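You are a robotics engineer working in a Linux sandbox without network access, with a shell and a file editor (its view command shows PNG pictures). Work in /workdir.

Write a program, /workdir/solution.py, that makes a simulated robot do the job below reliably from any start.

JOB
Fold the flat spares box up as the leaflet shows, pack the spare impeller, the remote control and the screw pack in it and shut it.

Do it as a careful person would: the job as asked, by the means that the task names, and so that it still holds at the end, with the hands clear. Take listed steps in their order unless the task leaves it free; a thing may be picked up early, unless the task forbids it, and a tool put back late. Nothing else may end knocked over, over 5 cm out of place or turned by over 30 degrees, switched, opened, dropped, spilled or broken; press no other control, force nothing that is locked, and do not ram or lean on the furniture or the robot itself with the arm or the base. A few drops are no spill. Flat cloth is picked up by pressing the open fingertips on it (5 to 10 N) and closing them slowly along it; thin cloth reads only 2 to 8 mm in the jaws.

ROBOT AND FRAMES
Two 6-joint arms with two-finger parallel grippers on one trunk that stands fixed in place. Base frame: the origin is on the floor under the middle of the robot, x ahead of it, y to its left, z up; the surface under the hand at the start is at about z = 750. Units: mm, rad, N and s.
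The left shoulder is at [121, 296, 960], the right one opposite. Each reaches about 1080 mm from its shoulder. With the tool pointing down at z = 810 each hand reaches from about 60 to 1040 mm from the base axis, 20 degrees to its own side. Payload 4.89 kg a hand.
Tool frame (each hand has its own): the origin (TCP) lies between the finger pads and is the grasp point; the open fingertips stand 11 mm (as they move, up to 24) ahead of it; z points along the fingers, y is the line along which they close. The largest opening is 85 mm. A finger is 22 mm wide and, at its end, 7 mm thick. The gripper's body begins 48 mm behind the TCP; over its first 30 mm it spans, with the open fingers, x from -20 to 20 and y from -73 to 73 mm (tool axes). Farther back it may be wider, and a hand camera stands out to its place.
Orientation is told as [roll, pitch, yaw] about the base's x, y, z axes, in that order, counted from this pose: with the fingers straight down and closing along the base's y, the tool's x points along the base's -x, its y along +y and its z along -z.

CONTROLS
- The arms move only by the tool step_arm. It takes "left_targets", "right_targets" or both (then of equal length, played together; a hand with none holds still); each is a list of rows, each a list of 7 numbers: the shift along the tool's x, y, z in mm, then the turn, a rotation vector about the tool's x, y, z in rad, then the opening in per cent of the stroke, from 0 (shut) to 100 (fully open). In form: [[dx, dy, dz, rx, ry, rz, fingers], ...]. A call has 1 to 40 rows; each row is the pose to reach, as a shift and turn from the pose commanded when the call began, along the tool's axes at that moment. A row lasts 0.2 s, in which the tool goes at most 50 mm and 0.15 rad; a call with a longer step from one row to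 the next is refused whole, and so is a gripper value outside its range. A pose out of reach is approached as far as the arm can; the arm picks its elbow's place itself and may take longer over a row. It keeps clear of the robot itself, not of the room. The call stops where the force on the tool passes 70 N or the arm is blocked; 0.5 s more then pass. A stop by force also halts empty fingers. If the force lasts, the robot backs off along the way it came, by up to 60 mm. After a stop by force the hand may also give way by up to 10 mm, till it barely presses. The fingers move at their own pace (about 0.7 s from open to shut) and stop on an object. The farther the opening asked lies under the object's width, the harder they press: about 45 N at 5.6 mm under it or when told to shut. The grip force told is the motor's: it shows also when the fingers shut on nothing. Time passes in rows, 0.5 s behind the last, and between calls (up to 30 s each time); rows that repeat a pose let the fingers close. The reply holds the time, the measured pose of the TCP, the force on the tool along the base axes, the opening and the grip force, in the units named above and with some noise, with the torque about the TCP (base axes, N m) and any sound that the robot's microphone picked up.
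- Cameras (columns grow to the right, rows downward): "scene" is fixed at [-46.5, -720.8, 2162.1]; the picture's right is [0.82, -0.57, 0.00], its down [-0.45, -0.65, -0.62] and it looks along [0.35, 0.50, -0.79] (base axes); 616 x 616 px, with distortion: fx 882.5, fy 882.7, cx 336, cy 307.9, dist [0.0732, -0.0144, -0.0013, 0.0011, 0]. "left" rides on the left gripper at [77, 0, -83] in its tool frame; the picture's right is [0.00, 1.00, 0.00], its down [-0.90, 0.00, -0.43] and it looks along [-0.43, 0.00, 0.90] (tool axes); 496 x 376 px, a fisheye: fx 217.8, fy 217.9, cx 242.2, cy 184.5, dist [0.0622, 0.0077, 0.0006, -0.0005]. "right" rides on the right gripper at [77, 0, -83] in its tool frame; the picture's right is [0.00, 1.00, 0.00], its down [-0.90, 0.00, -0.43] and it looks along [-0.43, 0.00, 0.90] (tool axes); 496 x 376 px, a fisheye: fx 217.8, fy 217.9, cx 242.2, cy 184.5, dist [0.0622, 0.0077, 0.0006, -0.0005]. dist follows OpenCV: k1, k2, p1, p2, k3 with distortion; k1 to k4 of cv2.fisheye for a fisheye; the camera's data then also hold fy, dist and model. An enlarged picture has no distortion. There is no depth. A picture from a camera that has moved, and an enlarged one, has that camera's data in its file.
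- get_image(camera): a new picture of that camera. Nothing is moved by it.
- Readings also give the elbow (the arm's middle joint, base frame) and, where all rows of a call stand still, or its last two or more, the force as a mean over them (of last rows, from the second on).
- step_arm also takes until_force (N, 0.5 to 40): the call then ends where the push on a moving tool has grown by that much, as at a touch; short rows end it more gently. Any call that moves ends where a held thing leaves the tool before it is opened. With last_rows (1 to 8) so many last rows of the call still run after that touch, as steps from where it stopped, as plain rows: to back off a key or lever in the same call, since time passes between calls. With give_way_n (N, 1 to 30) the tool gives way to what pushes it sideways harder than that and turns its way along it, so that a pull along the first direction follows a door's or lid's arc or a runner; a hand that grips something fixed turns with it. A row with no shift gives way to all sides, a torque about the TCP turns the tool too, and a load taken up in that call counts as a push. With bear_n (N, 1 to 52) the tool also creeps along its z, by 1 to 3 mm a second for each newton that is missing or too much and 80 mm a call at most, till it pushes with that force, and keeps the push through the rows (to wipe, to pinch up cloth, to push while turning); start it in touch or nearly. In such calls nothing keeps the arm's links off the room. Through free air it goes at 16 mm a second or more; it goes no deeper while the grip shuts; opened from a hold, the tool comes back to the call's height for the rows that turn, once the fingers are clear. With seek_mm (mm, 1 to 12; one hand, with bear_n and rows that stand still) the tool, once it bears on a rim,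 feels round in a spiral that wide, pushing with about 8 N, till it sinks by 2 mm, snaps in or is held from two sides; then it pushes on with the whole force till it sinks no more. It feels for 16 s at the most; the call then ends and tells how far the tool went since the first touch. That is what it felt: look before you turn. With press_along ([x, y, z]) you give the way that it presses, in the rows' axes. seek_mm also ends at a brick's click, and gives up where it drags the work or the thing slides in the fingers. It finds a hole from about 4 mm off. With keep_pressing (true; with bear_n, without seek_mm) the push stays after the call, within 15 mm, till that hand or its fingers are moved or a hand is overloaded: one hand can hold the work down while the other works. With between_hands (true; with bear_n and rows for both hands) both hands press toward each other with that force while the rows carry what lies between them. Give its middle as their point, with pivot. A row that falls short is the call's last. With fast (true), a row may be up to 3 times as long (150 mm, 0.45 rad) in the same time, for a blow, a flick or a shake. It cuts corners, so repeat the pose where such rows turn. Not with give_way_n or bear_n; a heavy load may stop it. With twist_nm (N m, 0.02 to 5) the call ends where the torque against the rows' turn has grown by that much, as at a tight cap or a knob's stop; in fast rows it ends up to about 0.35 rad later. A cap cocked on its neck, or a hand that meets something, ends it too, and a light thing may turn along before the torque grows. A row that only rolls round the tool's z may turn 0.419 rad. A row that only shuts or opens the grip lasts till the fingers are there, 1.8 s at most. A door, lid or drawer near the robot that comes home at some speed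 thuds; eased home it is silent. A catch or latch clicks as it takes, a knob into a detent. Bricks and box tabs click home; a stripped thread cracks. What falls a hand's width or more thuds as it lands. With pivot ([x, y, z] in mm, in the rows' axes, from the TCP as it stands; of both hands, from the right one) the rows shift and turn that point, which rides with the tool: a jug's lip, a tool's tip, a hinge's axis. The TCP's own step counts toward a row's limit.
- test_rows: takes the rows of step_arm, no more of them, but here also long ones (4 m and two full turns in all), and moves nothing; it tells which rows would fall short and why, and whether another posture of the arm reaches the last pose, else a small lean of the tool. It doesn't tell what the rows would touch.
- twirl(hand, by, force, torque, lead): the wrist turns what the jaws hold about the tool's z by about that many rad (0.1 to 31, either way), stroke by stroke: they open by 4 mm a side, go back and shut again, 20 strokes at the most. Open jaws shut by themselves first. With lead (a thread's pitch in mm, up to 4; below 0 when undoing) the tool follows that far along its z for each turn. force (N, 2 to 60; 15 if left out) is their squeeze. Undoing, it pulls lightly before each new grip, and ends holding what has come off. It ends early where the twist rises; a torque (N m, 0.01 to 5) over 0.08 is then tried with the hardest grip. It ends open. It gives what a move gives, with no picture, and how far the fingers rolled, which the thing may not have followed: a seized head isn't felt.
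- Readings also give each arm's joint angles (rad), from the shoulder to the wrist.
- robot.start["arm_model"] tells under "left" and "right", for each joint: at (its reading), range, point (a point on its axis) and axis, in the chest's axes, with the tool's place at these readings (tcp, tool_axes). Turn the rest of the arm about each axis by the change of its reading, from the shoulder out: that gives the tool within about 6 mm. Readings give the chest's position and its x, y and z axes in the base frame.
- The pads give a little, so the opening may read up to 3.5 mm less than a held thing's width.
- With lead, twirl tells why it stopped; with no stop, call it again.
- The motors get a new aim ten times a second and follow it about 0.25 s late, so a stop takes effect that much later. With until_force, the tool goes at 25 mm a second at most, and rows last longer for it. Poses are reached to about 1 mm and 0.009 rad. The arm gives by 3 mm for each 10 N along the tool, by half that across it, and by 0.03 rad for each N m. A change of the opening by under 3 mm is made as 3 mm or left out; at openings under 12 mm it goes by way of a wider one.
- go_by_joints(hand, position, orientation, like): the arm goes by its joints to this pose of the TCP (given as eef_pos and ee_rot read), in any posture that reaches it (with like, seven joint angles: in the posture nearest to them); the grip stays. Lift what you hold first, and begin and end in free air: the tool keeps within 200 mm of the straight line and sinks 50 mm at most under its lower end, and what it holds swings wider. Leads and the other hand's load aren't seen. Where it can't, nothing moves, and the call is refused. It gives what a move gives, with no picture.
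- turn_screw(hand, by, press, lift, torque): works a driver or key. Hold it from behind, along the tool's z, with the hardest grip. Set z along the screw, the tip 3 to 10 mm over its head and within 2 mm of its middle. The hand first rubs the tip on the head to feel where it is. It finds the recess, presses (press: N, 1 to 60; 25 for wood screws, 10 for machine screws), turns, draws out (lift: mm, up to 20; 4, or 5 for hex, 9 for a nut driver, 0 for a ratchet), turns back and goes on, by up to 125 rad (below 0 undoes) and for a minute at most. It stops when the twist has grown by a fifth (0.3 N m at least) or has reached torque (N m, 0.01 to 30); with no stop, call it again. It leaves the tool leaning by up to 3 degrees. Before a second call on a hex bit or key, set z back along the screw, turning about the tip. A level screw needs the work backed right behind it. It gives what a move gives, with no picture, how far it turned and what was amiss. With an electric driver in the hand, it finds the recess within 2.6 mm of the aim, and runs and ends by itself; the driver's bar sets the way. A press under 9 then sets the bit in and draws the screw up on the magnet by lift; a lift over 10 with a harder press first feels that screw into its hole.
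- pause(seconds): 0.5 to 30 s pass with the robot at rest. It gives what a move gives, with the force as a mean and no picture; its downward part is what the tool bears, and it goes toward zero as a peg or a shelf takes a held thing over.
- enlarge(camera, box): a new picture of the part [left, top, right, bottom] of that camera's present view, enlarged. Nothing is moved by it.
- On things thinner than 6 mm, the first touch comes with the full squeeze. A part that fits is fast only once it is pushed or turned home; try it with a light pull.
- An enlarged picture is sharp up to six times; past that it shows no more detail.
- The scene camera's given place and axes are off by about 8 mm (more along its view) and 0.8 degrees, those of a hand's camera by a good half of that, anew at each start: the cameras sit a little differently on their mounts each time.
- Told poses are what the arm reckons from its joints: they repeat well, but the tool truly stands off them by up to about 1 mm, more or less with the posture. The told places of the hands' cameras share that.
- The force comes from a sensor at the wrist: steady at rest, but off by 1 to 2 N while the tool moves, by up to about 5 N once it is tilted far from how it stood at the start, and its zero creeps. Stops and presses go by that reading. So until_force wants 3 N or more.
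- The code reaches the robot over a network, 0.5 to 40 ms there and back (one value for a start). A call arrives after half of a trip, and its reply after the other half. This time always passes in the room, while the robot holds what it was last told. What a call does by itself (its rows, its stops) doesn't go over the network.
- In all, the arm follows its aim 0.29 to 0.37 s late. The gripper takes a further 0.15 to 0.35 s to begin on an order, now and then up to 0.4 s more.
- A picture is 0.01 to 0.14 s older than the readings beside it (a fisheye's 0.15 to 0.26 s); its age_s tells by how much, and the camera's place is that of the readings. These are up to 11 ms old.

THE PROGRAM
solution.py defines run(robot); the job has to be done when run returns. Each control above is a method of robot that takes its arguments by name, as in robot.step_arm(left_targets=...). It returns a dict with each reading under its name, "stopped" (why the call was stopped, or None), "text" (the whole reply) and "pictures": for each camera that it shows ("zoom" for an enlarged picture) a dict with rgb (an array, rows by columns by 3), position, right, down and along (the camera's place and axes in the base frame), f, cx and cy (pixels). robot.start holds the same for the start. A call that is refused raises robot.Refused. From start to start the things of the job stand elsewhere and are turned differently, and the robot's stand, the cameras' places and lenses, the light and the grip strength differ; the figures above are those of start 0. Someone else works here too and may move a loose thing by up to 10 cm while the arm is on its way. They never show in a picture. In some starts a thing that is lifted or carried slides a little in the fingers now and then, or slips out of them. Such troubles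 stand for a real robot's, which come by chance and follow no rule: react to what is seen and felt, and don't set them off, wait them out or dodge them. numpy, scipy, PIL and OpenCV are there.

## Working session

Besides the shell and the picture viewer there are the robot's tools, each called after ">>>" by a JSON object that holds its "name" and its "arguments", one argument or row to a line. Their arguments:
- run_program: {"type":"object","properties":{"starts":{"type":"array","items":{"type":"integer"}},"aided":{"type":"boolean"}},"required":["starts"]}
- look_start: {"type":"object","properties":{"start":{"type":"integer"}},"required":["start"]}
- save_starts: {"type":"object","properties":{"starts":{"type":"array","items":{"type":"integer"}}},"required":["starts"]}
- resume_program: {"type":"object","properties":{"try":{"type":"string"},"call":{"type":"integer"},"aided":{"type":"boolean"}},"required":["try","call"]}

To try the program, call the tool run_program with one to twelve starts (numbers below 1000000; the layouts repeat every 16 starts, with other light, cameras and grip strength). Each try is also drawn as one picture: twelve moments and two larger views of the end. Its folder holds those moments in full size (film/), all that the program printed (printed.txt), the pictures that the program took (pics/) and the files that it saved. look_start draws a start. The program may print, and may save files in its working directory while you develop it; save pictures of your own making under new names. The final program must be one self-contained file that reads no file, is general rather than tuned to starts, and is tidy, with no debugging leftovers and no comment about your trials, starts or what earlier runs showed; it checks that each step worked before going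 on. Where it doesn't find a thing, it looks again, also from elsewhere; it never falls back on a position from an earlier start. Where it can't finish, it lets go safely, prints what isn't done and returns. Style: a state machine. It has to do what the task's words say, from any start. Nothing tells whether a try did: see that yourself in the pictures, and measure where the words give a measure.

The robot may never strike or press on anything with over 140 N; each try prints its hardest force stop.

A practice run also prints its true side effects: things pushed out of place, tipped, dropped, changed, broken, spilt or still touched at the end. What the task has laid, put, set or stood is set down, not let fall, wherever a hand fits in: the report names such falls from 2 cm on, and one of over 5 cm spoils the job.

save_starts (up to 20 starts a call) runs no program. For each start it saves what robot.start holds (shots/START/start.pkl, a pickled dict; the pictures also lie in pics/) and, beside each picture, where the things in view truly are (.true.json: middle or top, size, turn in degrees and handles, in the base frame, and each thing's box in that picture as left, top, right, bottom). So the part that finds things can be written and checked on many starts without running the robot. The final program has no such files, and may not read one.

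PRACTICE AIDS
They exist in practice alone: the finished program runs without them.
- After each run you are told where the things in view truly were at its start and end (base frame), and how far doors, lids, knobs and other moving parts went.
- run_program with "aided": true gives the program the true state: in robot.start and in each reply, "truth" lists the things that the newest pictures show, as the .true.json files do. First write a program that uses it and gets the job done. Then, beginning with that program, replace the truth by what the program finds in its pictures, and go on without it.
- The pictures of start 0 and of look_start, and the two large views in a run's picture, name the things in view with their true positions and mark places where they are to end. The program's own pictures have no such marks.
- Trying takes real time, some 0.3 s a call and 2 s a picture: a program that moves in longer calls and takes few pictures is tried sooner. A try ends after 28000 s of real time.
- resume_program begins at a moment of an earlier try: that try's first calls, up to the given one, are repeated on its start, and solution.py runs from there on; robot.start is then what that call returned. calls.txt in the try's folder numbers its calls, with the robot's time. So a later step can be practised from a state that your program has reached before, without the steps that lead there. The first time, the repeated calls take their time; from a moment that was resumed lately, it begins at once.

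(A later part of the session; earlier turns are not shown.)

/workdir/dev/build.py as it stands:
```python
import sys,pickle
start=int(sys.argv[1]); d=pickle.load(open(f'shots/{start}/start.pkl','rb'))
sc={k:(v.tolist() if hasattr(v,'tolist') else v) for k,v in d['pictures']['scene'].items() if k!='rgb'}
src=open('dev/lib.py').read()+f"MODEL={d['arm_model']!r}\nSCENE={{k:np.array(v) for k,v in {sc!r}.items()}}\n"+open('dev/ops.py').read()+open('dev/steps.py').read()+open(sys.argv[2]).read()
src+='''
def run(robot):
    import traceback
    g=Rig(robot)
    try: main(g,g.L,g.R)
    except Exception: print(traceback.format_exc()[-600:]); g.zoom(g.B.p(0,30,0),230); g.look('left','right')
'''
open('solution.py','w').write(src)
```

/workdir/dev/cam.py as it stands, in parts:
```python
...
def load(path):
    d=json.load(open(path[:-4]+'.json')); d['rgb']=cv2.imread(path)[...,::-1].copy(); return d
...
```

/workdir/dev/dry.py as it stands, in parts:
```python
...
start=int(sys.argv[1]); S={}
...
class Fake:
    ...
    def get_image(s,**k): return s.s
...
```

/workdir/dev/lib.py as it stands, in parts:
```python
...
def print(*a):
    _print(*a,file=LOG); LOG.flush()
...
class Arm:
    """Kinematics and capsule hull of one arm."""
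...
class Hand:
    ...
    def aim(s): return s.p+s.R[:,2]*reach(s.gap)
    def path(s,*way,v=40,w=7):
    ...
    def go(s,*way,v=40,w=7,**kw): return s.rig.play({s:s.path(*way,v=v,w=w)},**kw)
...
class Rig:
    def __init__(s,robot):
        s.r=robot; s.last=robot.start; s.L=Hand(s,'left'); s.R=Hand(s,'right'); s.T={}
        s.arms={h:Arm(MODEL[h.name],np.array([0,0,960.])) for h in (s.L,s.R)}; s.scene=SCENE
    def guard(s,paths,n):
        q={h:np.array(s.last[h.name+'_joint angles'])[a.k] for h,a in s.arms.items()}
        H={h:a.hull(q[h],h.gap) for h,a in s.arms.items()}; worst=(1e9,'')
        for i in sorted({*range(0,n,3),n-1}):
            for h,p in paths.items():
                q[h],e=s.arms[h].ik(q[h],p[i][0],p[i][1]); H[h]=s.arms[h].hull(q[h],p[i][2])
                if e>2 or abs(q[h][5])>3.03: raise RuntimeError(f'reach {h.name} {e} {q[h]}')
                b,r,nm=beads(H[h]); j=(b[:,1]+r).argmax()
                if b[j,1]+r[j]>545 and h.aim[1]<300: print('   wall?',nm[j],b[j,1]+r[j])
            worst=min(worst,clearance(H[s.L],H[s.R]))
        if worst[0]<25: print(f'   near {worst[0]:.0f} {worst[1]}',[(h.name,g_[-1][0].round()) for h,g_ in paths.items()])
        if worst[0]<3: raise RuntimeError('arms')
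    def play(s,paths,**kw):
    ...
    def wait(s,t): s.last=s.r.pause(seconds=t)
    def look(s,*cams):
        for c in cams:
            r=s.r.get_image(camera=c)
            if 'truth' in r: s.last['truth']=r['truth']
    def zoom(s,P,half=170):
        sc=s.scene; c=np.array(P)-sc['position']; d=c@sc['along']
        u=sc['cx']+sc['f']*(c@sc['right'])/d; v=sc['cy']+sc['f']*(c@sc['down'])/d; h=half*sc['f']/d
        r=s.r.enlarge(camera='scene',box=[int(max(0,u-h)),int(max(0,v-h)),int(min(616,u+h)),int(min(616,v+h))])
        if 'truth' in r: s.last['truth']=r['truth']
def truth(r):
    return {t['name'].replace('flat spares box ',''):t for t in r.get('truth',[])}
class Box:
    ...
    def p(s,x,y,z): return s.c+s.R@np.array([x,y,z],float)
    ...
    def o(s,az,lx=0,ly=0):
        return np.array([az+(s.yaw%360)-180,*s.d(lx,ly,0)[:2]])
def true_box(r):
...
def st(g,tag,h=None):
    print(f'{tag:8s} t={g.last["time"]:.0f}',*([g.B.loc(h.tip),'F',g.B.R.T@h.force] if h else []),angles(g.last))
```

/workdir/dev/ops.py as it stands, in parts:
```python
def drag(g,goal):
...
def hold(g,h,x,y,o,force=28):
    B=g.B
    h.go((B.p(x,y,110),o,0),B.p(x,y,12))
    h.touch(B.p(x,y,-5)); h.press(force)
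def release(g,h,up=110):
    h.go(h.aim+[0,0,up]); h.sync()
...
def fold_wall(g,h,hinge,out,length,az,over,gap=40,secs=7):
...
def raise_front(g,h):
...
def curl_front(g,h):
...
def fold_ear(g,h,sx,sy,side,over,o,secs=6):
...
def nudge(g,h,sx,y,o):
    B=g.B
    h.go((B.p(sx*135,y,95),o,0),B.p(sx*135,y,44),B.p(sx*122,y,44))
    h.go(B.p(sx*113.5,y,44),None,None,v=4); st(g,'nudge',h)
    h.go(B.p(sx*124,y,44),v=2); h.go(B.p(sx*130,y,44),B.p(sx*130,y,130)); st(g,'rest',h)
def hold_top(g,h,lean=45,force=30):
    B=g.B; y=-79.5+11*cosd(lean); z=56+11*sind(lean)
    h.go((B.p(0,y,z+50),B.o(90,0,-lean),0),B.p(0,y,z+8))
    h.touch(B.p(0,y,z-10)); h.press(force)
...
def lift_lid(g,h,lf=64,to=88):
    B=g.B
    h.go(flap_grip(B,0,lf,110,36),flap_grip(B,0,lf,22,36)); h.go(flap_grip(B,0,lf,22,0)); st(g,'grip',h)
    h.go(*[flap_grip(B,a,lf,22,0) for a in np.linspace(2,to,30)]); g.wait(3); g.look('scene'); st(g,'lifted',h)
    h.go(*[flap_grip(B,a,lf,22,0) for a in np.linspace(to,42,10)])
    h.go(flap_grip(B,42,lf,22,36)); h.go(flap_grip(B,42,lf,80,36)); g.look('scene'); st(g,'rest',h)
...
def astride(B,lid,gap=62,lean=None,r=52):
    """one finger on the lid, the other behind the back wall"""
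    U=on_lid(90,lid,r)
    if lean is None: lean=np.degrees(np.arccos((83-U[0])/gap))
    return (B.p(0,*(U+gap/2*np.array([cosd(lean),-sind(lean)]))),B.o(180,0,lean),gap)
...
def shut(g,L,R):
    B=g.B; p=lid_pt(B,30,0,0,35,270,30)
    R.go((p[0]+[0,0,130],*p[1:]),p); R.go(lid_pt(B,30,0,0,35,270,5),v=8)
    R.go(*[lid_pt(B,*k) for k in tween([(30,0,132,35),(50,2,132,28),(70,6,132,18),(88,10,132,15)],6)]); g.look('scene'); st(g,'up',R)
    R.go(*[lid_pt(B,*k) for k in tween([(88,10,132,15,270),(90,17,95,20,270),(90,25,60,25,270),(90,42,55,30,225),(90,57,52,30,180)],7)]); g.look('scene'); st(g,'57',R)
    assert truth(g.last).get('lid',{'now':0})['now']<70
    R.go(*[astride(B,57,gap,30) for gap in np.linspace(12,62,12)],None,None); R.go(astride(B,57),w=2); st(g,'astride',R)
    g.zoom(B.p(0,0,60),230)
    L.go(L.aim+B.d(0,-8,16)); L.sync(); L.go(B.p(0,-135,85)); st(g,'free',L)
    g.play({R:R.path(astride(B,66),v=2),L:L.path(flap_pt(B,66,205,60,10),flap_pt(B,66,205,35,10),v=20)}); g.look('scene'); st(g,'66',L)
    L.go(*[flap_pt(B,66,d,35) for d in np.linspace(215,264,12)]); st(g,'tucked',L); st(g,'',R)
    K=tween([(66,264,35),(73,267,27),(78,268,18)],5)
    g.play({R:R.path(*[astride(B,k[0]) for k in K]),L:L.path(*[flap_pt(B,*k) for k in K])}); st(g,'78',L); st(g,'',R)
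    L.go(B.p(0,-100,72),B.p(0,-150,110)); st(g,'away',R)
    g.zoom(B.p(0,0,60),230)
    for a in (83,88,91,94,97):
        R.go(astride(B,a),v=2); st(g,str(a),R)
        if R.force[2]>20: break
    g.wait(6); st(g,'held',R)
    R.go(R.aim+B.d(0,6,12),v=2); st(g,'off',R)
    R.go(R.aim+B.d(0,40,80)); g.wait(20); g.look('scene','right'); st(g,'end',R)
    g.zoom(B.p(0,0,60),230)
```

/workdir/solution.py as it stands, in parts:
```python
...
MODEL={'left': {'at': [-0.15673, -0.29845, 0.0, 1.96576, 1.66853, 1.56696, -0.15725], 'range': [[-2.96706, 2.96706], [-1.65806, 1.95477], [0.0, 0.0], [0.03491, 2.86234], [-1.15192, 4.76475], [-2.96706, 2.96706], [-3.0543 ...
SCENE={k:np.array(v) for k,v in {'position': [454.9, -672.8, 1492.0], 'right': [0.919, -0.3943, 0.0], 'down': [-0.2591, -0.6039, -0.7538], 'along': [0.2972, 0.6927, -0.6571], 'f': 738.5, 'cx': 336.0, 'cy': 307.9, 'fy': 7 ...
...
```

```bash
cd /workdir
python3 - <<'E'
import re
s=open('dev/lib.py').read()
s=s.replace("Arm(MODEL[h.name],","Arm(robot.start.get('arm_model',MODEL)[h.name],").replace("s.scene=SCENE","s.scene=robot.start['pictures']['scene'] if 'arm_model' in robot.start and 'pictures' in robot.start else SCENE; s.n=0")
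s=s.replace("""    def look(s,*cams):
        for c in cams:
            r=s.r.get_image(camera=c)
            if 'truth' in r: s.last['truth']=r['truth']
""","""    def look(s,*cams,tag=''):
        import pickle
        s.wait(.5)
        for c in cams:
            r=s.r.get_image(camera=c)
            if 'truth' in r: s.last['truth']=r['truth']
            if 'pictures' in r:
                s.T.update(truth(r)); s.n+=1
                pickle.dump(dict(tag=tag,cam=c,pic=r['pictures'][c],truth=dict(s.T),read={k:v for k,v in r.items() if k.startswith(('left_','right_','time'))}),open(f'snap{s.n:03d}.pkl','wb'))
""")
s=s.replace("if b[j,1]+r[j]>545 and h.aim[1]<300:","if b[j,1]+r[j]>565 and p[i][0][1]>h.p[1]:")
open('dev/lib.py','w').write(s)
E
cat > dev/m11.py <<'E'
def survey(g,L,R):
    g.look('left','right',tag='start'); g.B=B=true_box(g.last); m=B.p(0,68,0)
    g.play({L:L.path((np.array([640,330,1000]),(180,0,0),0)),R:R.path((m+[70,-40,230],(180,0,0),0))}); g.look('left','right',tag='cal')
    R.go((m+[0,60,200],(270,0,-10))); g.look('right',tag='cal')
    R.go((m+[-30,-60,160],(180,0,-25))); g.look('right',tag='cal')
    g.play({R:R.path((np.array([680,-330,1000]),(180,0,0))),L:L.path(L.aim,L.aim,m+[70,40,230])}); g.look('left','right',tag='cal')
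    L.go((m+[0,-60,200],(90,0,10))); g.look('left',tag='cal')
    L.go((m+[-30,60,160],(180,0,15))); g.look('left',tag='cal')
    L.go((m+[0,200,200],(180,0,0)))
def view(g,h,x,y,z,tag,o=None):
    h.go((g.B.p(x,y,z),g.B.o(180) if o is None else o,0)); g.look(h.name,tag=tag); st(g,tag)
def sides(g,L,R):
    B=g.B
    g.play({L:L.path((B.p(0,-120,130),(135,0,0))),R:R.path((B.p(0,200,130),(270,0,0)))})
    for sx in (-1,1):
        hold(g,L,-sx*60,-25,B.o(180,0,-28))
        R.go(B.p(sx*60,100,150)); g.look('left','right',tag='hold side'); g.B=B=true_box(g.last)
        fold_wall(g,R,(sx*101.5,20),(sx,0),53.2,270,156)
        R.go(B.p(sx*30,80,150)); g.look('right','left',tag='side'); R.go(B.p(sx*100,200,150))
        release(g,L)
    L.go((B.p(-120,-130,130),(180,0,0)))
def front(g,L,R):
    hold(g,R,0,45,g.B.o(180,0,35))
    view(g,L,-50,-90,150,'hold front'); g.look('right',tag='hold front'); g.B=B=true_box(g.last)
    for sx in (-1,1): fold_ear(g,L,sx,-1,87,140,B.o(180))
    view(g,L,-50,-90,150,'front ears'); g.look('right',tag='front ears')
    raise_front(g,L)
    view(g,L,-50,-110,170,'front wall'); g.look('right',tag='front wall')
    for sx in (1,-1): nudge(g,L,sx,-55,B.o(180))
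    view(g,L,-50,-170,150,'nudged'); L.go(B.p(-100,-170,130)); curl_front(g,L)
    view(g,L,-50,-90,150,'rolled'); g.look('right',tag='rolled')
def back(g,L,R):
    release(g,R); R.go((g.B.p(0,200,130),(180,0,0)))
    hold_top(g,L); st(g,'seated',L)
    view(g,R,-50,90,150,'hold back'); g.look('left',tag='hold back'); g.B=B=true_box(g.last)
    for sx in (-1,1): fold_ear(g,R,sx,1,88,145,B.o(180))
    view(g,R,-50,90,150,'back ears')
    release(g,L)
def lid_parts(g,L,R):
    B=g.B
    R.go((B.p(0,330,130),(180,0,0)))
    hold(g,L,0,148,B.o(90,0,-31)); view(g,R,-50,280,150,'hold flap'); g.look('left',tag='hold flap'); g.B=B=true_box(g.last)
    fold_wall(g,R,(0,287.8),(0,1),44.2,180,116,secs=3)
    view(g,R,-50,280,150,'flap')
    R.go((B.p(0,340,130),(270,0,0))); release(g,L)
    for sx in (-1,1):
        hold(g,L,-sx*50,200,B.o(180,0,-28))
        R.go(B.p(sx*60,290,150)); g.look('left','right',tag='hold wing'); g.B=B=true_box(g.last)
        fold_wall(g,R,(sx*97,245),(sx,0),45,270,161)
        R.go(B.p(sx*30,290,150)); g.look('right',tag='wing'); R.go(B.p(sx*100,340,150))
        release(g,L)
    hold_top(g,L)
    view(g,R,-50,220,170,'hold lid'); g.look('left',tag='hold lid'); g.B=B=true_box(g.last)
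    lift_lid(g,R); g.look('left','right',tag='lid up')
def main(g,L,R):
    survey(g,L,R); drag(g,Box([620,-120],180)); sides(g,L,R); front(g,L,R); back(g,L,R); lid_parts(g,L,R)
    release(g,L); R.go(g.B.p(0,330,260)); view(g,L,-50,-10,170,'empty'); hold_top(g,L)
    shut(g,L,R); view(g,R,-50,60,170,'shut'); g.look('left',tag='shut')
E
sed -i 's/for a in (83,88,91,94,97):/for a in (83,88,91,94):/' dev/ops.py
python3 dev/build.py 4 dev/m11.py; python3 dev/dry.py 4 | tail -20
```

```text
   near 6 block-links [('left', array([ 620., -244.,  973.]))]
   near 23 block-links [('left', array([ 590., -122.,  933.]))]
   near 23 links-links [('right', array([ 662., -365.,  788.]))]
   near 23 links-links [('right', array([ 709., -365.,  885.]))]
   near 23 links-links [('right', array([ 578., -365.,  788.]))]
   near 23 links-links [('right', array([ 531., -365.,  885.]))]
time 506.49999999999994
```

>>> {"name": "run_program", "arguments": {
  "starts": [4,13],
  "aided": true
}}

```text
start 4: the program ran to its end; ended at 590 s after 321 calls; force stops 0; side effects: kit box lid is still touched; picture: runs/042_start4/film.png
truly, at the start (base frame, mm): flat spares box middle [567.0, 65.0, 751.0], turned 178.0 degrees; spare impeller middle [956.0, 331.0, 760.0], turned 149.0 degrees; flat spares box inside top [567.0, 63.0, 753.0], turned 178.0 degrees; remote control middle [562.0, 385.0, 758.0], turned -38.0 degrees; screw pack middle [745.0, 326.0, 760.0], turned -77.0 degrees; flat spares box lid middle [561.0, -146.0, 751.0], turned to 0.0 degrees (shut 90.0, open 0.0); flat spares box back wall middle [564.0, -43.0, 751.0], turned to -0.0 degrees (shut 90.0, open 0.0); flat spares box right lid wing middle [443.0, -146.0, 751.0], turned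 to 0.0 degrees (shut 90.0, open 0.0); flat spares box right back ear middle [436.0, -39.0, 751.0], turned to 0.0 degrees (shut 90.0, open 0.0); flat spares box left lid wing middle [678.0, -153.0, 751.0], turned to 0.0 degrees (shut 90.0, open 0.0); flat spares box inner wall middle [571.0, 232.0, 751.0], turned to -0.0 degrees (shut 90.0, open 0.0); flat spares box lid flap middle [558.0, -245.0, 751.0], turned to 0.0 degrees (shut 90.0, open 0.0); flat spares box left back ear middle [692.0, -46.0, 751.0], turned to 0.0 degrees (shut 90.0, open 0.0); flat spares box wall top middle [570.0, 203.0, 751.0], turned to -0.0 degrees (shut 90.0, open 0.0); flat spares box front wall middle [569.0, 173.0, 751.0], turned to -0.0 degrees (shut 90.0, open 0.0); flat spares box right side middle [438.0, 68.0, 751.0], turned to 0.0 degrees (shut 90.0, open 0.0)
truly, at the end (base frame, mm): flat spares box middle [620.0, -111.0, 752.0], turned -176.0 degrees; spare impeller middle [956.0, 331.0, 760.0], turned 149.0 degrees; remote control middle [562.0, 385.0, 758.0], turned -38.0 degrees; screw pack middle [745.0, 326.0, 760.0], turned -77.0 degrees; flat spares box lid flap middle [622.0, -138.0, 943.0], turned to 63.0 degrees (shut 90.0, open 0.0); flat spares box lid middle [625.0, -188.0, 870.0], turned to 49.4 degrees (shut 90.0, open 0.0); flat spares box left lid wing middle [720.0, -162.0, 865.0], turned to 92.6 degrees (shut 90.0, open 0.0); flat spares box wall top middle [615.0, -32.0, 805.0], turned to 84.6 degrees (shut 90.0, open 0.0); flat spares box front wall middle [615.0, -29.0, 778.0], turned to 89.5 degrees (shut 90.0, open 0.0); flat spares box inner wall middle [615.0, -36.0, 779.0], turned to 94.6 degrees (shut 90.0, open 0.0); flat spares box right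 lid wing middle [528.0, -174.0, 865.0], turned to 93.5 degrees (shut 90.0, open 0.0); flat spares box left back ear middle [698.0, -185.0, 779.0], turned to 87.5 degrees (shut 90.0, open 0.0); flat spares box back wall middle [626.0, -204.0, 775.0], turned to 62.4 degrees (shut 90.0, open 0.0); flat spares box left side middle [722.0, -104.0, 778.0], turned to 89.0 degrees (shut 90.0, open 0.0); flat spares box right back ear middle [553.0, -195.0, 779.0], turned to 87.5 degrees (shut 90.0, open 0.0); flat spares box right side middle [518.0, -117.0, 778.0], turned to 89.0 degrees (shut 90.0, open 0.0)
truly, parts that move: flat spares box lid turns from 90 (shut) to 0 (open) degrees: 0 at the start, -0.7 to 74.8 on the way, 49.4 at the end; flat spares box back wall turns from 90 (shut) to 0 (open) degrees: -0 at the start, -0.1 to 90.5 on the way, 62.4 at the end; flat spares box right lid wing turns from 90 (shut) to 0 (open) degrees: 0 at the start, 0 to 158.1 on the way, 93.5 at the end; flat spares box right back ear turns from 90 (shut) to 0 (open) degrees: 0 at the start, -27.9 to 146.2 on the way, 87.5 at the end; flat spares box left lid wing turns from 90 (shut) to 0 (open) degrees: 0 at the start, 0 to 156.6 on the way, 92.6 at the end; flat spares box inner wall turns from 90 (shut) to 0 (open) degrees: -0 at the start, -0 to 119.7 on the way, 94.6 at the end; flat spares box lid flap turns from 90 (shut) to 0 (open) degrees: 0 at the start, 0 to 111.5 on the way, 63 at the end; flat spares box left back ear turns from 90 (shut) to 0 (open) degrees: 0 at the start, -27 to 145.2 on the way, 87.5 at the end

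start 13: the program ran to its end; ended at 14 s after 17 calls; force stops 0; side effects: none; picture: runs/042_start13/film.png
truly, at the start (base frame, mm): flat spares box middle [784.0, -36.0, 751.0], turned 180.0 degrees; spare impeller middle [833.0, 272.0, 760.0], turned -56.0 degrees; flat spares box inside top [784.0, -38.0, 753.0], turned 180.0 degrees; remote control middle [679.0, 456.0, 758.0], turned -7.0 degrees; screw pack middle [710.0, 286.0, 760.0], turned 72.0 degrees; flat spares box right back ear middle [656.0, -144.0, 751.0], turned to 0.0 degrees (shut 90.0, open 0.0); flat spares box right side middle [656.0, -36.0, 751.0], turned to 0.0 degrees (shut 90.0, open 0.0); flat spares box right lid wing middle [667.0, -251.0, 751.0], turned to 0.0 degrees (shut 90.0, open 0.0); flat spares box right front ear middle [656.0, 71.0, 751.0], turned to -0.0 degrees (shut 90.0, open 0.0); flat spares box back wall middle [784.0, -145.0, 751.0], turned to -0.0 degrees (shut 90.0, open 0.0); flat spares box lid middle [784.0, -248.0, 751.0], turned to 0.0 degrees (shut 90.0, open 0.0); flat spares box front wall middle [784.0, 72.0, 751.0], turned to -0.0 degrees (shut 90.0, open 0.0); flat spares box wall top middle [784.0, 102.0, 751.0], turned to -0.0 degrees (shut 90.0, open 0.0); flat spares box inner wall middle [784.0, 131.0, 751.0], turned to -0.0 degrees (shut 90.0, open 0.0); flat spares box lid flap middle [784.0, -346.0, 751.0], turned to 0.0 degrees (shut 90.0, open 0.0); flat spares box left back ear middle [912.0, -144.0, 751.0], turned to 0.0 degrees (shut 90.0, open 0.0)
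truly, at the end (base frame, mm): flat spares box middle [784.0, -36.0, 751.0], turned 180.0 degrees; spare impeller middle [833.0, 272.0, 760.0], turned -56.0 degrees; flat spares box inside top [784.0, -38.0, 753.0], turned 180.0 degrees; remote control middle [679.0, 456.0, 758.0], turned -7.0 degrees; screw pack middle [710.0, 286.0, 760.0], turned 72.0 degrees; flat spares box back wall middle [784.0, -145.0, 751.0], turned to -0.0 degrees (shut 90.0, open 0.0); flat spares box lid middle [784.0, -248.0, 751.0], turned to 0.0 degrees (shut 90.0, open 0.0); flat spares box right back ear middle [656.0, -144.0, 751.0], turned to 0.0 degrees (shut 90.0, open 0.0); flat spares box right lid wing middle [667.0, -251.0, 751.0], turned to 0.0 degrees (shut 90.0, open 0.0); flat spares box left back ear middle [912.0, -144.0, 751.0], turned to 0.0 degrees (shut 90.0, open 0.0); flat spares box left lid wing middle [902.0, -251.0, 751.0], turned to 0.0 degrees (shut 90.0, open 0.0); flat spares box right side middle [656.0, -36.0, 751.0], turned to 0.0 degrees (shut 90.0, open 0.0); flat spares box lid flap middle [784.0, -346.0, 751.0], turned to 0.0 degrees (shut 90.0, open 0.0); flat spares box left side middle [912.0, -36.0, 751.0], turned to 0.0 degrees (shut 90.0, open 0.0); flat spares box front wall middle [784.0, 72.0, 751.0], turned to -0.0 degrees (shut 90.0, open 0.0); flat spares box right front ear middle [656.0, 71.0, 751.0], turned to -0.0 degrees (shut 90.0, open 0.0)
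truly, parts that move: flat spares box right back ear turns from 90 (shut) to 0 (open) degrees: 0 at the start, 0 to 0 on the way, 0 at the end; flat spares box right side turns from 90 (shut) to 0 (open) degrees: 0 at the start, 0 to 0 on the way, 0 at the end; flat spares box right lid wing turns from 90 (shut) to 0 (open) degrees: 0 at the start, 0 to 0 on the way, 0 at the end; flat spares box right front ear turns from 90 (shut) to 0 (open) degrees: -0 at the start, -0 to -0 on the way, -0 at the end; flat spares box back wall turns from 90 (shut) to 0 (open) degrees: -0 at the start, -0 to -0 on the way, -0 at the end; flat spares box lid turns from 90 (shut) to 0 (open) degrees: 0 at the start, 0 to 0 on the way, 0 at the end; flat spares box front wall turns from 90 (shut) to 0 (open) degrees: -0 at the start, -0 to -0 on the way, -0 at the end; flat spares box wall top turns from 90 (shut) to 0 (open) degrees: -0 at the start, -0 to -0 on the way, -0 at the end
```

```bash
cd /workdir; for d in $(ls -d runs/* | tail -2); do echo $d; grep -E '^(rest|side|front|nudged|rolled|back|flap|empty|shut|end|drag|   !|   near|Run|raised|lifted|57|tucked|hold|over|crack)' $d/log.txt | cut -c1-170 | sed 's/ F \[[^]]*\]//; s/ \[[^]]*\]//'; done
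```

```text
runs/042_start13
RuntimeError: reach left 22.082338743437603
runs/042_start4
drag     t=29  box(567,65,0;178,t0)
drag     t=51  box(612,-117,1;182,t0)
crack    t=75 ls=32 box(611,-118,0;182,t0)
over     t=93 lbe=-27 lfe=-27 ls=146 box(611,-118,0;182,t0)
rest     t=96 lbe=-12 lfe=-12 ls=86 box(611,-118,0;182,t0)
crack    t=119 lbe=-12 lfe=-12 ls=86 rs=28 box(614,-118,0;182,t0)
over     t=137 lbe=-12 lfe=-12 ls=86 rbe=-28 rfe=-28 rs=147 box(614,-118,0;182,t0)
rest     t=140 lbe=-12 lfe=-12 ls=86 rbe=-12 rfe=-12 rs=86 box(614,-118,0;182,t0)
hold front t=156 lbe=-12 lfe=-12 ls=86 rbe=-12 rs=86 box(614,-118,0;182,t0)
over     t=172 lbe=-12 lfe=139 ls=83 rbe=-12 rfe=-12 rs=86 box(615,-118,0;182,t0)
rest     t=174 lbe=-12 lfe=81 ls=81 rbe=-12 rs=86 box(615,-118,0;182,t0)
over     t=189 lbe=-12 lfe=81 ls=81 rbe=-12 rfe=138 rs=84 box(615,-118,0;182,t0)
rest     t=192 lbe=-12 lfe=81 ls=81 rbe=-12 rfe=81 rs=82 box(615,-118,0;182,t0)
front ears t=194 lbe=-12 lfe=81 ls=81 rbe=-12 rfe=81 rs=82 box(615,-118,0;182,t0)
crack    t=207 iw=31 lbe=-12 lfe=81 ls=81 rbe=-12 rfe=81 rs=82 wt=15 box(615,-119,0;182,t0)
raised   t=220 fw=89 iw=22 lbe=-12 lfe=89 ls=80 rbe=-12 rfe=89 rs=81 wt=10 box(615,-119,0;182,t0)
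rest     t=223 fw=47 iw=14 lbe=-12 lfe=81 ls=80 rbe=-12 rfe=81 rs=81 wt=4 box(615,-119,0;182,t0)
front wall t=225 fw=47 iw=14 lbe=-12 lfe=81 ls=80 rbe=-12 rfe=81 rs=81 wt=4 box(615,-119,0;182,t0)
rest     t=234 fw=46 iw=14 lbe=-12 lfe=81 ls=80 rbe=-12 rfe=84 rs=86 wt=4 box(615,-119,0;182,t0)
rest     t=242 fw=46 iw=14 lbe=-12 lfe=83 ls=86 rbe=-12 rfe=84 rs=86 wt=4 box(615,-119,0;182,t0)
nudged   t=245 fw=46 iw=14 lbe=-12 lfe=83 ls=86 rbe=-12 rfe=84 rs=86 wt=4 box(615,-119,0;182,t0)
rolled   t=264 fw=89 iw=109 lbe=-12 lfe=89 ls=86 rbe=-12 rfe=89 rs=86 wt=54 box(615,-119,0;182,t0)
   ! heard: click, click
rest     t=276 fw=90 iw=98 lbe=-12 lfe=90 ls=89 rbe=-12 rfe=90 rs=89 wt=81 box(615,-116,0;183,t0)
rolled   t=280 fw=90 iw=98 lbe=-12 lfe=90 ls=89 rbe=-12 rfe=90 rs=89 wt=81 box(615,-116,0;183,t0)
hold back t=293 fw=90 iw=98 lbe=-12 lfe=90 ls=89 rbe=-12 rfe=90 rs=89 wt=81 box(615,-116,1;183,t0)
over     t=308 fw=90 iw=96 lbe=145 lfe=91 ls=89 rbe=-12 rfe=91 rs=89 wt=83 box(615,-116,1;183,t0)
rest     t=311 fw=90 iw=96 lbe=85 lfe=91 ls=89 rbe=-12 rfe=91 rs=89 wt=83 box(615,-116,1;183,t0)
over     t=326 fw=90 iw=95 lbe=85 lfe=91 ls=89 rbe=146 rfe=91 rs=89 wt=84 box(616,-116,1;183,t0)
rest     t=329 fw=90 iw=95 lbe=85 lfe=91 ls=89 rbe=86 rfe=91 rs=89 wt=84 box(616,-116,1;183,t0)
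back ears t=331 fw=90 iw=95 lbe=85 lfe=91 ls=89 rbe=86 rfe=91 rs=89 wt=85 box(616,-116,1;183,t0)
hold flap t=342 fw=90 iw=95 lbe=85 lfe=90 ls=89 rbe=86 rs=89 wt=85 box(616,-116,1;183,t0)
crack    t=355 fw=90 iw=95 lbe=85 lfe=90 ls=89 lf=31 rbe=86 rs=89 wt=85 box(616,-116,1;183,t0)
over     t=369 fw=90 iw=95 lbe=85 lfe=90 ls=89 lf=112 rbe=86 rs=89 wt=85 box(616,-116,1;183,t0)
rest     t=371 fw=90 iw=95 lbe=85 lfe=90 ls=89 lf=62 rbe=86 rs=89 wt=85 box(616,-116,1;183,t0)
flap     t=374 fw=90 iw=95 lbe=85 lfe=90 ls=89 lf=62 rbe=86 rs=89 wt=85 box(616,-116,1;183,t0)
crack    t=398 fw=90 iw=95 lbe=85 lfe=90 llw=32 ls=89 lf=62 rbe=86 rfe=90 rs=89 wt=85 box(616,-116,1;183,t0)
over     t=416 fw=90 iw=95 lbe=85 lfe=90 llw=157 ls=89 lf=62 rbe=86 rfe=90 rs=89 wt=85 box(616,-116,1;183,t0)
rest     t=418 fw=90 iw=95 lbe=85 lfe=90 llw=93 ls=89 lf=62 rbe=86 rfe=90 rs=89 wt=85 box(616,-116,1;183,t0)
crack    t=441 fw=90 iw=95 lbe=85 lfe=90 llw=93 ls=89 lf=62 rbe=86 rfe=90 rlw=28 rs=89 wt=84 box(617,-116,1;183,t0)
over     t=460 fw=90 iw=95 lbe=85 lfe=90 llw=93 ls=89 lf=62 rbe=86 rfe=90 rlw=158 rs=89 wt=84 box(617,-116,1;183,t0)
rest     t=462 fw=90 iw=95 lbe=85 lfe=90 llw=93 ls=89 lf=62 rbe=86 rfe=90 rlw=94 rs=89 wt=84 box(617,-116,1;183,t0)
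hold lid t=477 fw=90 iw=95 lbe=85 lfe=90 llw=93 ls=89 lf=62 rbe=86 rfe=90 rs=89 wt=84 box(617,-116,1;183,t0)
lifted   t=493 fw=90 iw=95 lfe=90 llw=93 ls=89 lid=10 lf=61 rfe=90 rlw=94 rs=89 wt=84 box(618,-116,2;183,t1)
rest     t=499 fw=90 iw=95 lfe=90 llw=93 ls=89 lf=63 rfe=90 rlw=94 rs=89 wt=85 box(618,-117,1;183,t0)
empty    t=508 bw=31 fw=90 iw=95 lbe=85 lfe=90 ls=89 lf=63 rbe=86 rfe=90 rs=89 wt=85 box(618,-117,0;183,t0)
57       t=534 bw=90 fw=90 iw=95 lbe=90 lfe=90 llw=93 lid=48 lf=62 rfe=90 rlw=94 wt=85 box(618,-116,1;183,t0)
tucked   t=548 bw=88 fw=90 iw=95 lbe=90 llw=93 lid=65 lf=109 rbe=90 rfe=90 rlw=94 wt=85 box(618,-114,0;183,t0)
end      t=586 bw=59 fw=90 iw=95 lbe=87 llw=93 lid=48 lf=63 rbe=87 rlw=94 rs=89 wt=85 box(618,-111,1;183,t0)
shut     t=589 bw=62 fw=90 iw=95 lbe=88 llw=93 ls=89 lid=49 lf=63 rbe=88 rlw=94 wt=85 box(620,-111,1;184,t0)
```

```bash
cd /workdir && d=runs/042_start4; sed -n '/^empty/,$p' $d/log.txt | sed 's/fw=90 //; s/l[bf]e=[0-9]* //g; s/r[bf]e=[0-9]* //g'; sed -n '/^nudged/,/^hold back/p' $d/log.txt | sed 's/l[bf]e=[-0-9]* //g; s/r[bf]e=[-0-9]* //g'; python3 - <<'E'
from PIL import Image
import glob
fs=sorted(glob.glob('/workdir/runs/042_start4/pics/*zoom.png'))[-3:]
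W=Image.new('RGB',(1500,500))
for i,f in enumerate(fs): W.paste(Image.open(f).resize((500,500)),(500*i,0))
W.save('/workdir/v.png')
E
```

```text
empty    t=508 bw=31 iw=95 ls=89 lf=63 rs=89 wt=85 box(618,-117,0;183,t0)
up       t=527 [ -0.1  77.9 188.1] F [0.  0.5 0. ] iw=95 llw=93 ls=89 lid=7 lf=62 rlw=94 rs=89 wt=85 box(618,-117,1;183,t0)
57       t=534 [-1.2 43.6 91.5] F [0.1 1.2 1.5] bw=90 iw=95 llw=93 lid=48 lf=62 rlw=94 wt=85 box(618,-116,1;183,t0)
astride  t=540 [-2.1 62.4 64.4] F [1.7 0.7 1.2] bw=90 iw=95 llw=93 lid=53 lf=62 wt=85 box(618,-116,1;183,t0)
free     t=542 [   0.3 -135.2   85.8] F [-0.1  1.8 -0.9] bw=90 iw=95 llw=93 lid=52 lf=62 rlw=94 wt=85 box(618,-114,0;183,t0)
66       t=544 [   0.1 -104.4  107.4] F [-0.5  0.4 -0.5] bw=90 iw=95 llw=93 lid=61 lf=62 rlw=94 wt=85 box(618,-113,0;183,t0)
tucked   t=548 [ -0.3 -72.7  78.5] F [-1.5 -2.4  0.3] bw=88 iw=95 llw=93 lid=65 lf=109 rlw=94 wt=85 box(618,-114,0;183,t0)
         t=548 [-2.6 59.8 59. ] F [1.5 1.2 0.7] bw=88 iw=95 llw=93 lid=65 lf=109 rlw=94 wt=85 box(618,-114,0;183,t0)
78       t=550 [  0.1 -79.6  63.8] F [-0.5 -1.6  0.2] bw=89 iw=95 llw=93 lid=73 lf=104 rlw=94 wt=85 box(618,-114,0;183,t0)
         t=550 [-2.8 57.8 53.5] F [1.  1.5 5.4] bw=89 iw=95 llw=93 lid=73 lf=104 rlw=94 wt=85 box(618,-114,0;183,t0)
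away     t=551 [-2.4 58.1 52.1] F [1.7 1.6 4.2] bw=88 llw=93 ls=89 lid=75 lf=93 rlw=94 rs=89 wt=85 box(618,-113,0;183,t0)
83       t=552 [-2.6 58.1 51.8] F [ 4.4  1.5 11.3] bw=89 llw=93 ls=89 lid=74 lf=94 rlw=94 rs=89 wt=85 box(618,-113,0;183,t0)
88       t=554 [-2.7 57.6 51.2] F [ 6.7  3.4 20.7] bw=90 fw=89 llw=93 ls=89 lid=73 lf=96 rlw=94 rs=89 wt=85 box(618,-113,0;183,t0)
held     t=561 [-2.9 57.5 51.2] F [ 6.3  3.1 20.9] bw=90 fw=89 llw=93 ls=89 lid=73 lf=96 rlw=94 rs=89 wt=85 box(618,-113,0;183,t0)
off      t=564 [-1.3 62.8 54.7] F [-0.  -0.5  1. ] bw=87 iw=95 llw=93 ls=89 lid=75 lf=63 rlw=94 wt=85 box(618,-113,0;183,t0)
end      t=586 [ -0.5 102.8 134.8] F [ 0.6 -0.6 -0.3] bw=59 iw=95 llw=93 lid=48 lf=63 rlw=94 rs=89 wt=85 box(618,-111,1;183,t0)
shut     t=589 bw=62 iw=95 llw=93 ls=89 lid=49 lf=63 rlw=94 wt=85 box(620,-111,1;184,t0)
nudged   t=245 fw=46 iw=14 ls=86 rs=86 wt=4 box(615,-119,0;182,t0)
up       t=254 [  0.9 -65.5  92.5] F [-0.3 -3.6  0.7] fw=91 iw=25 ls=84 rs=84 wt=13 box(615,-119,0;182,t0)
top      t=257 [ -0.3 -70.8  65.2] F [0.5 1.3 9.9] fw=90 iw=36 ls=84 rs=84 wt=38 box(615,-119,0;182,t0)
slid     t=259 [ -0.  -38.4  58.6] F [-0.5 -2.7  4.4] fw=91 iw=33 ls=84 rs=84 wt=57 box(615,-119,0;182,t0)
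rolled   t=264 [  0.1 -53.8  27.4] F [-3.  21.4  5.3] fw=89 iw=109 ls=86 rs=86 wt=54 box(615,-119,0;182,t0)
[-66.  22.] t=264 [  0.1 -58.7  25.2] F [-3.  18.2  1.6] fw=90 iw=114 ls=87 rs=87 wt=58 box(615,-119,0;182,t0)
[-72.  22.] t=265 [  1.1 -64.5  24.4] F [-3.4 19.6  0.1] fw=90 iw=120 ls=88 rs=88 wt=60 box(615,-116,0;183,t0)
[-74.  16.] t=267 [  1.  -64.7  24.1] F [ 0.7 25.3 11.8] fw=90 iw=119 ls=88 rs=88 wt=60 box(615,-116,0;183,t0)
[-76.  10.] t=268 [  0.6 -64.8  19.7] F [-0.  28.3 13.6] fw=90 iw=118 ls=88 rs=88 wt=61 box(615,-116,0;183,t0)
[-76.   8.] t=269 [  0.6 -65.   18.6] F [ 1.1 27.6 18.5] fw=90 iw=117 ls=88 rs=88 wt=63 box(615,-116,0;183,t0)
[-77.   4.] t=270 [  0.6 -65.   18.3] F [ 0.3 31.7 23. ] fw=90 iw=115 ls=88 rs=88 wt=65 box(615,-116,0;183,t0)
[-78.   2.] t=271 [  0.5 -65.3  17.8] F [ 1.9 30.  28.6] fw=90 iw=112 ls=88 rs=88 wt=68 box(615,-116,0;183,t0)
[-78.  -2.] t=272 [  0.5 -65.4  17.3] F [ 3.9 32.2 32.8] fw=90 iw=107 ls=88 rs=88 wt=73 box(615,-116,0;183,t0)
   ! heard: click, click
rest     t=276 [  0.4 -69.9 120.5] F [ 0.   0.  -0.5] fw=90 iw=98 ls=89 rs=89 wt=81 box(615,-116,0;183,t0)
rolled   t=280 fw=90 iw=98 ls=89 rs=89 wt=81 box(615,-116,0;183,t0)
seated   t=291 [ -0.2 -71.6  63.3] F [ 4.3  1.9 23.6] fw=90 iw=98 ls=89 rs=89 wt=81 box(615,-116,0;183,t0)
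hold back t=293 fw=90 iw=98 ls=89 rs=89 wt=81 box(615,-116,1;183,t0)
```

View /workdir/v.png

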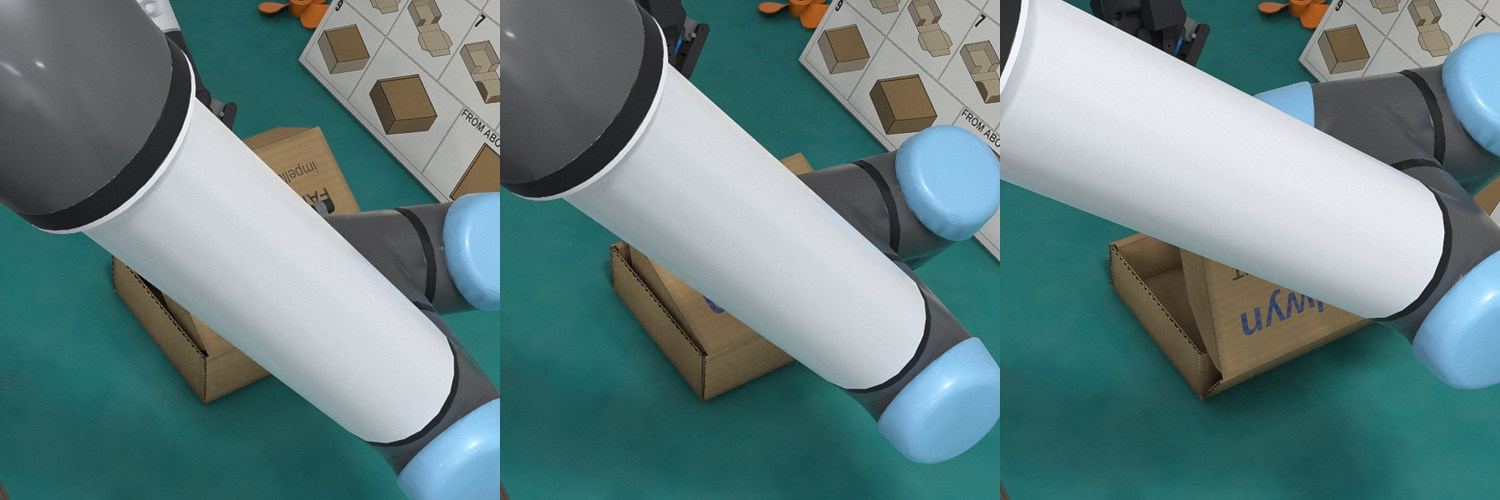

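```bash
cd /workdir
cat > dev/snaps.py <<'E'
import pickle,glob,sys,cv2,numpy as np
def snaps(d): return [dict(pickle.load(open(f,'rb')),n=int(f[-7:-4])) for f in sorted(glob.glob(d+'/snap*.pkl'))]
def sheet(ims,cols=4,out='/workdir/v.png'):
    ims=list(ims); 
    while len(ims)%cols: ims.append(np.zeros_like(ims[0]))
    cv2.imwrite(out,np.vstack([np.hstack(ims[i:i+cols]) for i in range(0,len(ims),cols)])[...,::-1])
def label(im,t):
    im=np.ascontiguousarray(im); cv2.putText(im,t,(5,18),0,.55,(255,255,0),2); return im
if __name__=='__main__':
    S=[s for s in snaps(sys.argv[1]) if s['cam']!='scene' and s['tag']]; a,b=map(int,sys.argv[2:4])
    print(len(S)); sheet([label(s['pic']['rgb'].copy(),f"{s['n']} {s['cam']} {s['tag']}") for s in S[a:b]])
E
python3 dev/snaps.py runs/042_start4 2 18
```

```text
46
```

View /workdir/v.png

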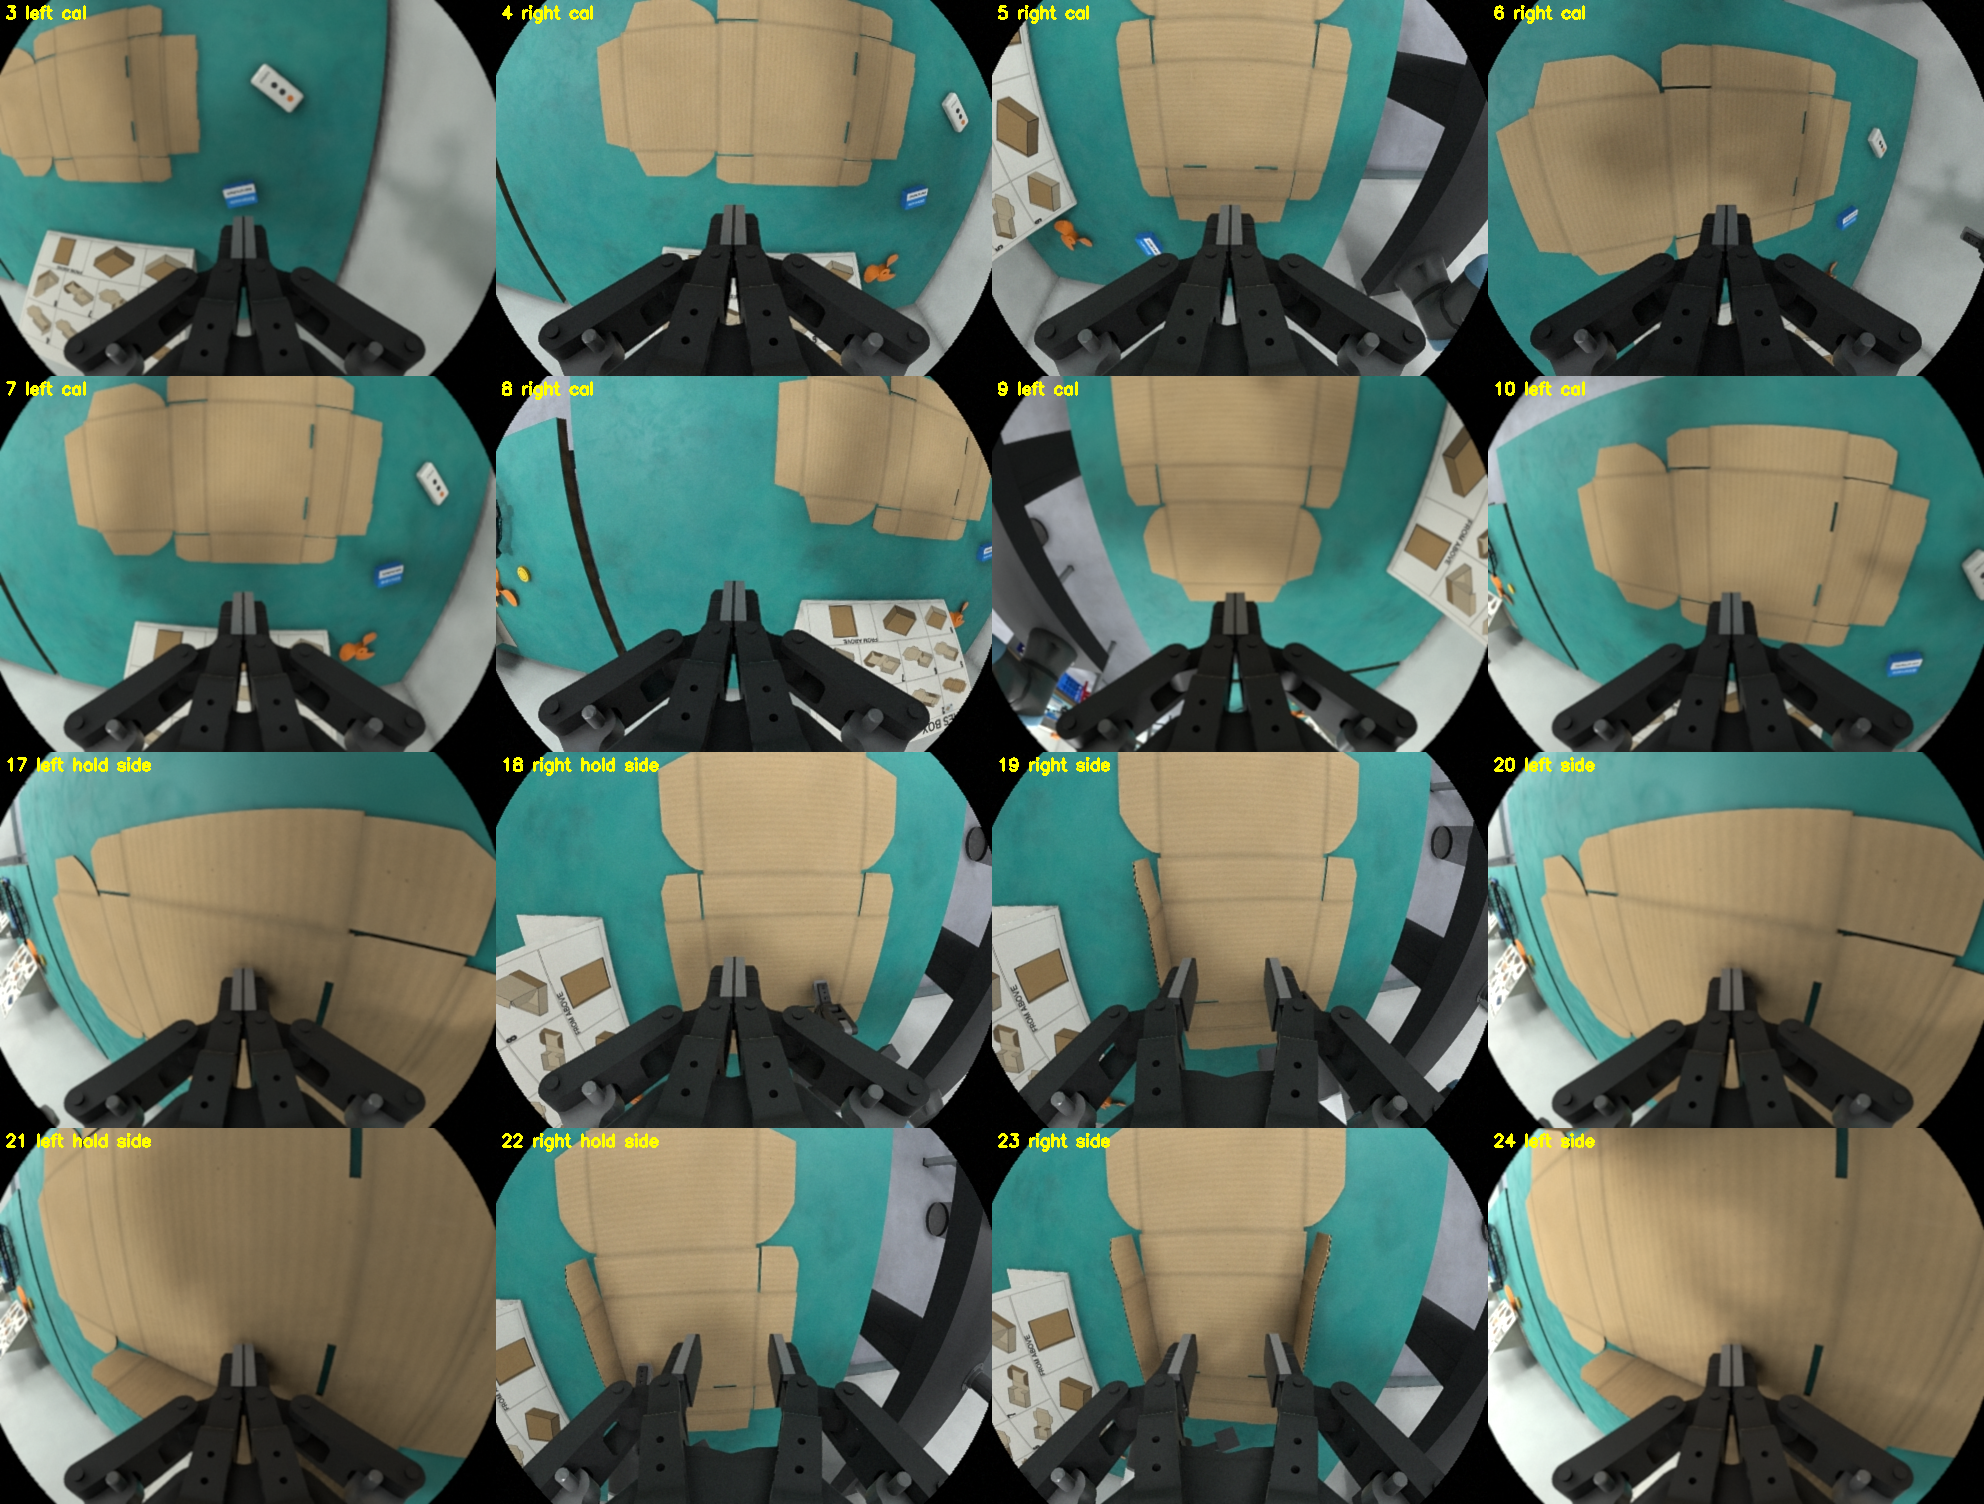

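```bash
cd /workdir && python3 - <<'E'
import sys; sys.path.insert(0,'dev')
from snaps import *
S=[s for s in snaps('runs/042_start4') if s['cam']!='scene' and s['tag']][18:]
print([(s['n'],s['cam'],s['tag']) for s in S])
keep=[s for s in S if not ((s['cam']=='right' and s['tag'] in('hold front','front wall')) or (s['cam']=='left' and s['tag'] in ('hold flap','hold wing','hold lid')))]
keep=[s for s in keep if s['tag']!='hold wing']
sheet([label(s['pic']['rgb'].copy(),f"{s['n']} {s['cam']} {s['tag']}") for s in keep[:20]])
E
```

```text
[(25, 'left', 'hold front'), (26, 'right', 'hold front'), (27, 'left', 'front ears'), (28, 'right', 'front ears'), (29, 'left', 'front wall'), (30, 'right', 'front wall'), (31, 'left', 'nudged'), (32, 'left', 'rolled'), (33, 'right', 'rolled'), (34, 'right', 'hold back'), (35, 'left', 'hold back'), (36, 'right', 'back ears'), (37, 'right', 'hold flap'), (38, 'left', 'hold flap'), (39, 'right', 'flap'), (40, 'left', 'hold wing'), (41, 'right', 'hold wing'), (42, 'right', 'wing'), (43, 'left', 'hold wing'), (44, 'right', 'hold wing'), (45, 'right', 'wing'), (46, 'right', 'hold lid'), (47, 'left', 'hold lid'), (50, 'left', 'lid up'), (51, 'right', 'lid up'), (52, 'left', 'empty'), (58, 'right', 'shut'), (59, 'left', 'shut')]
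```

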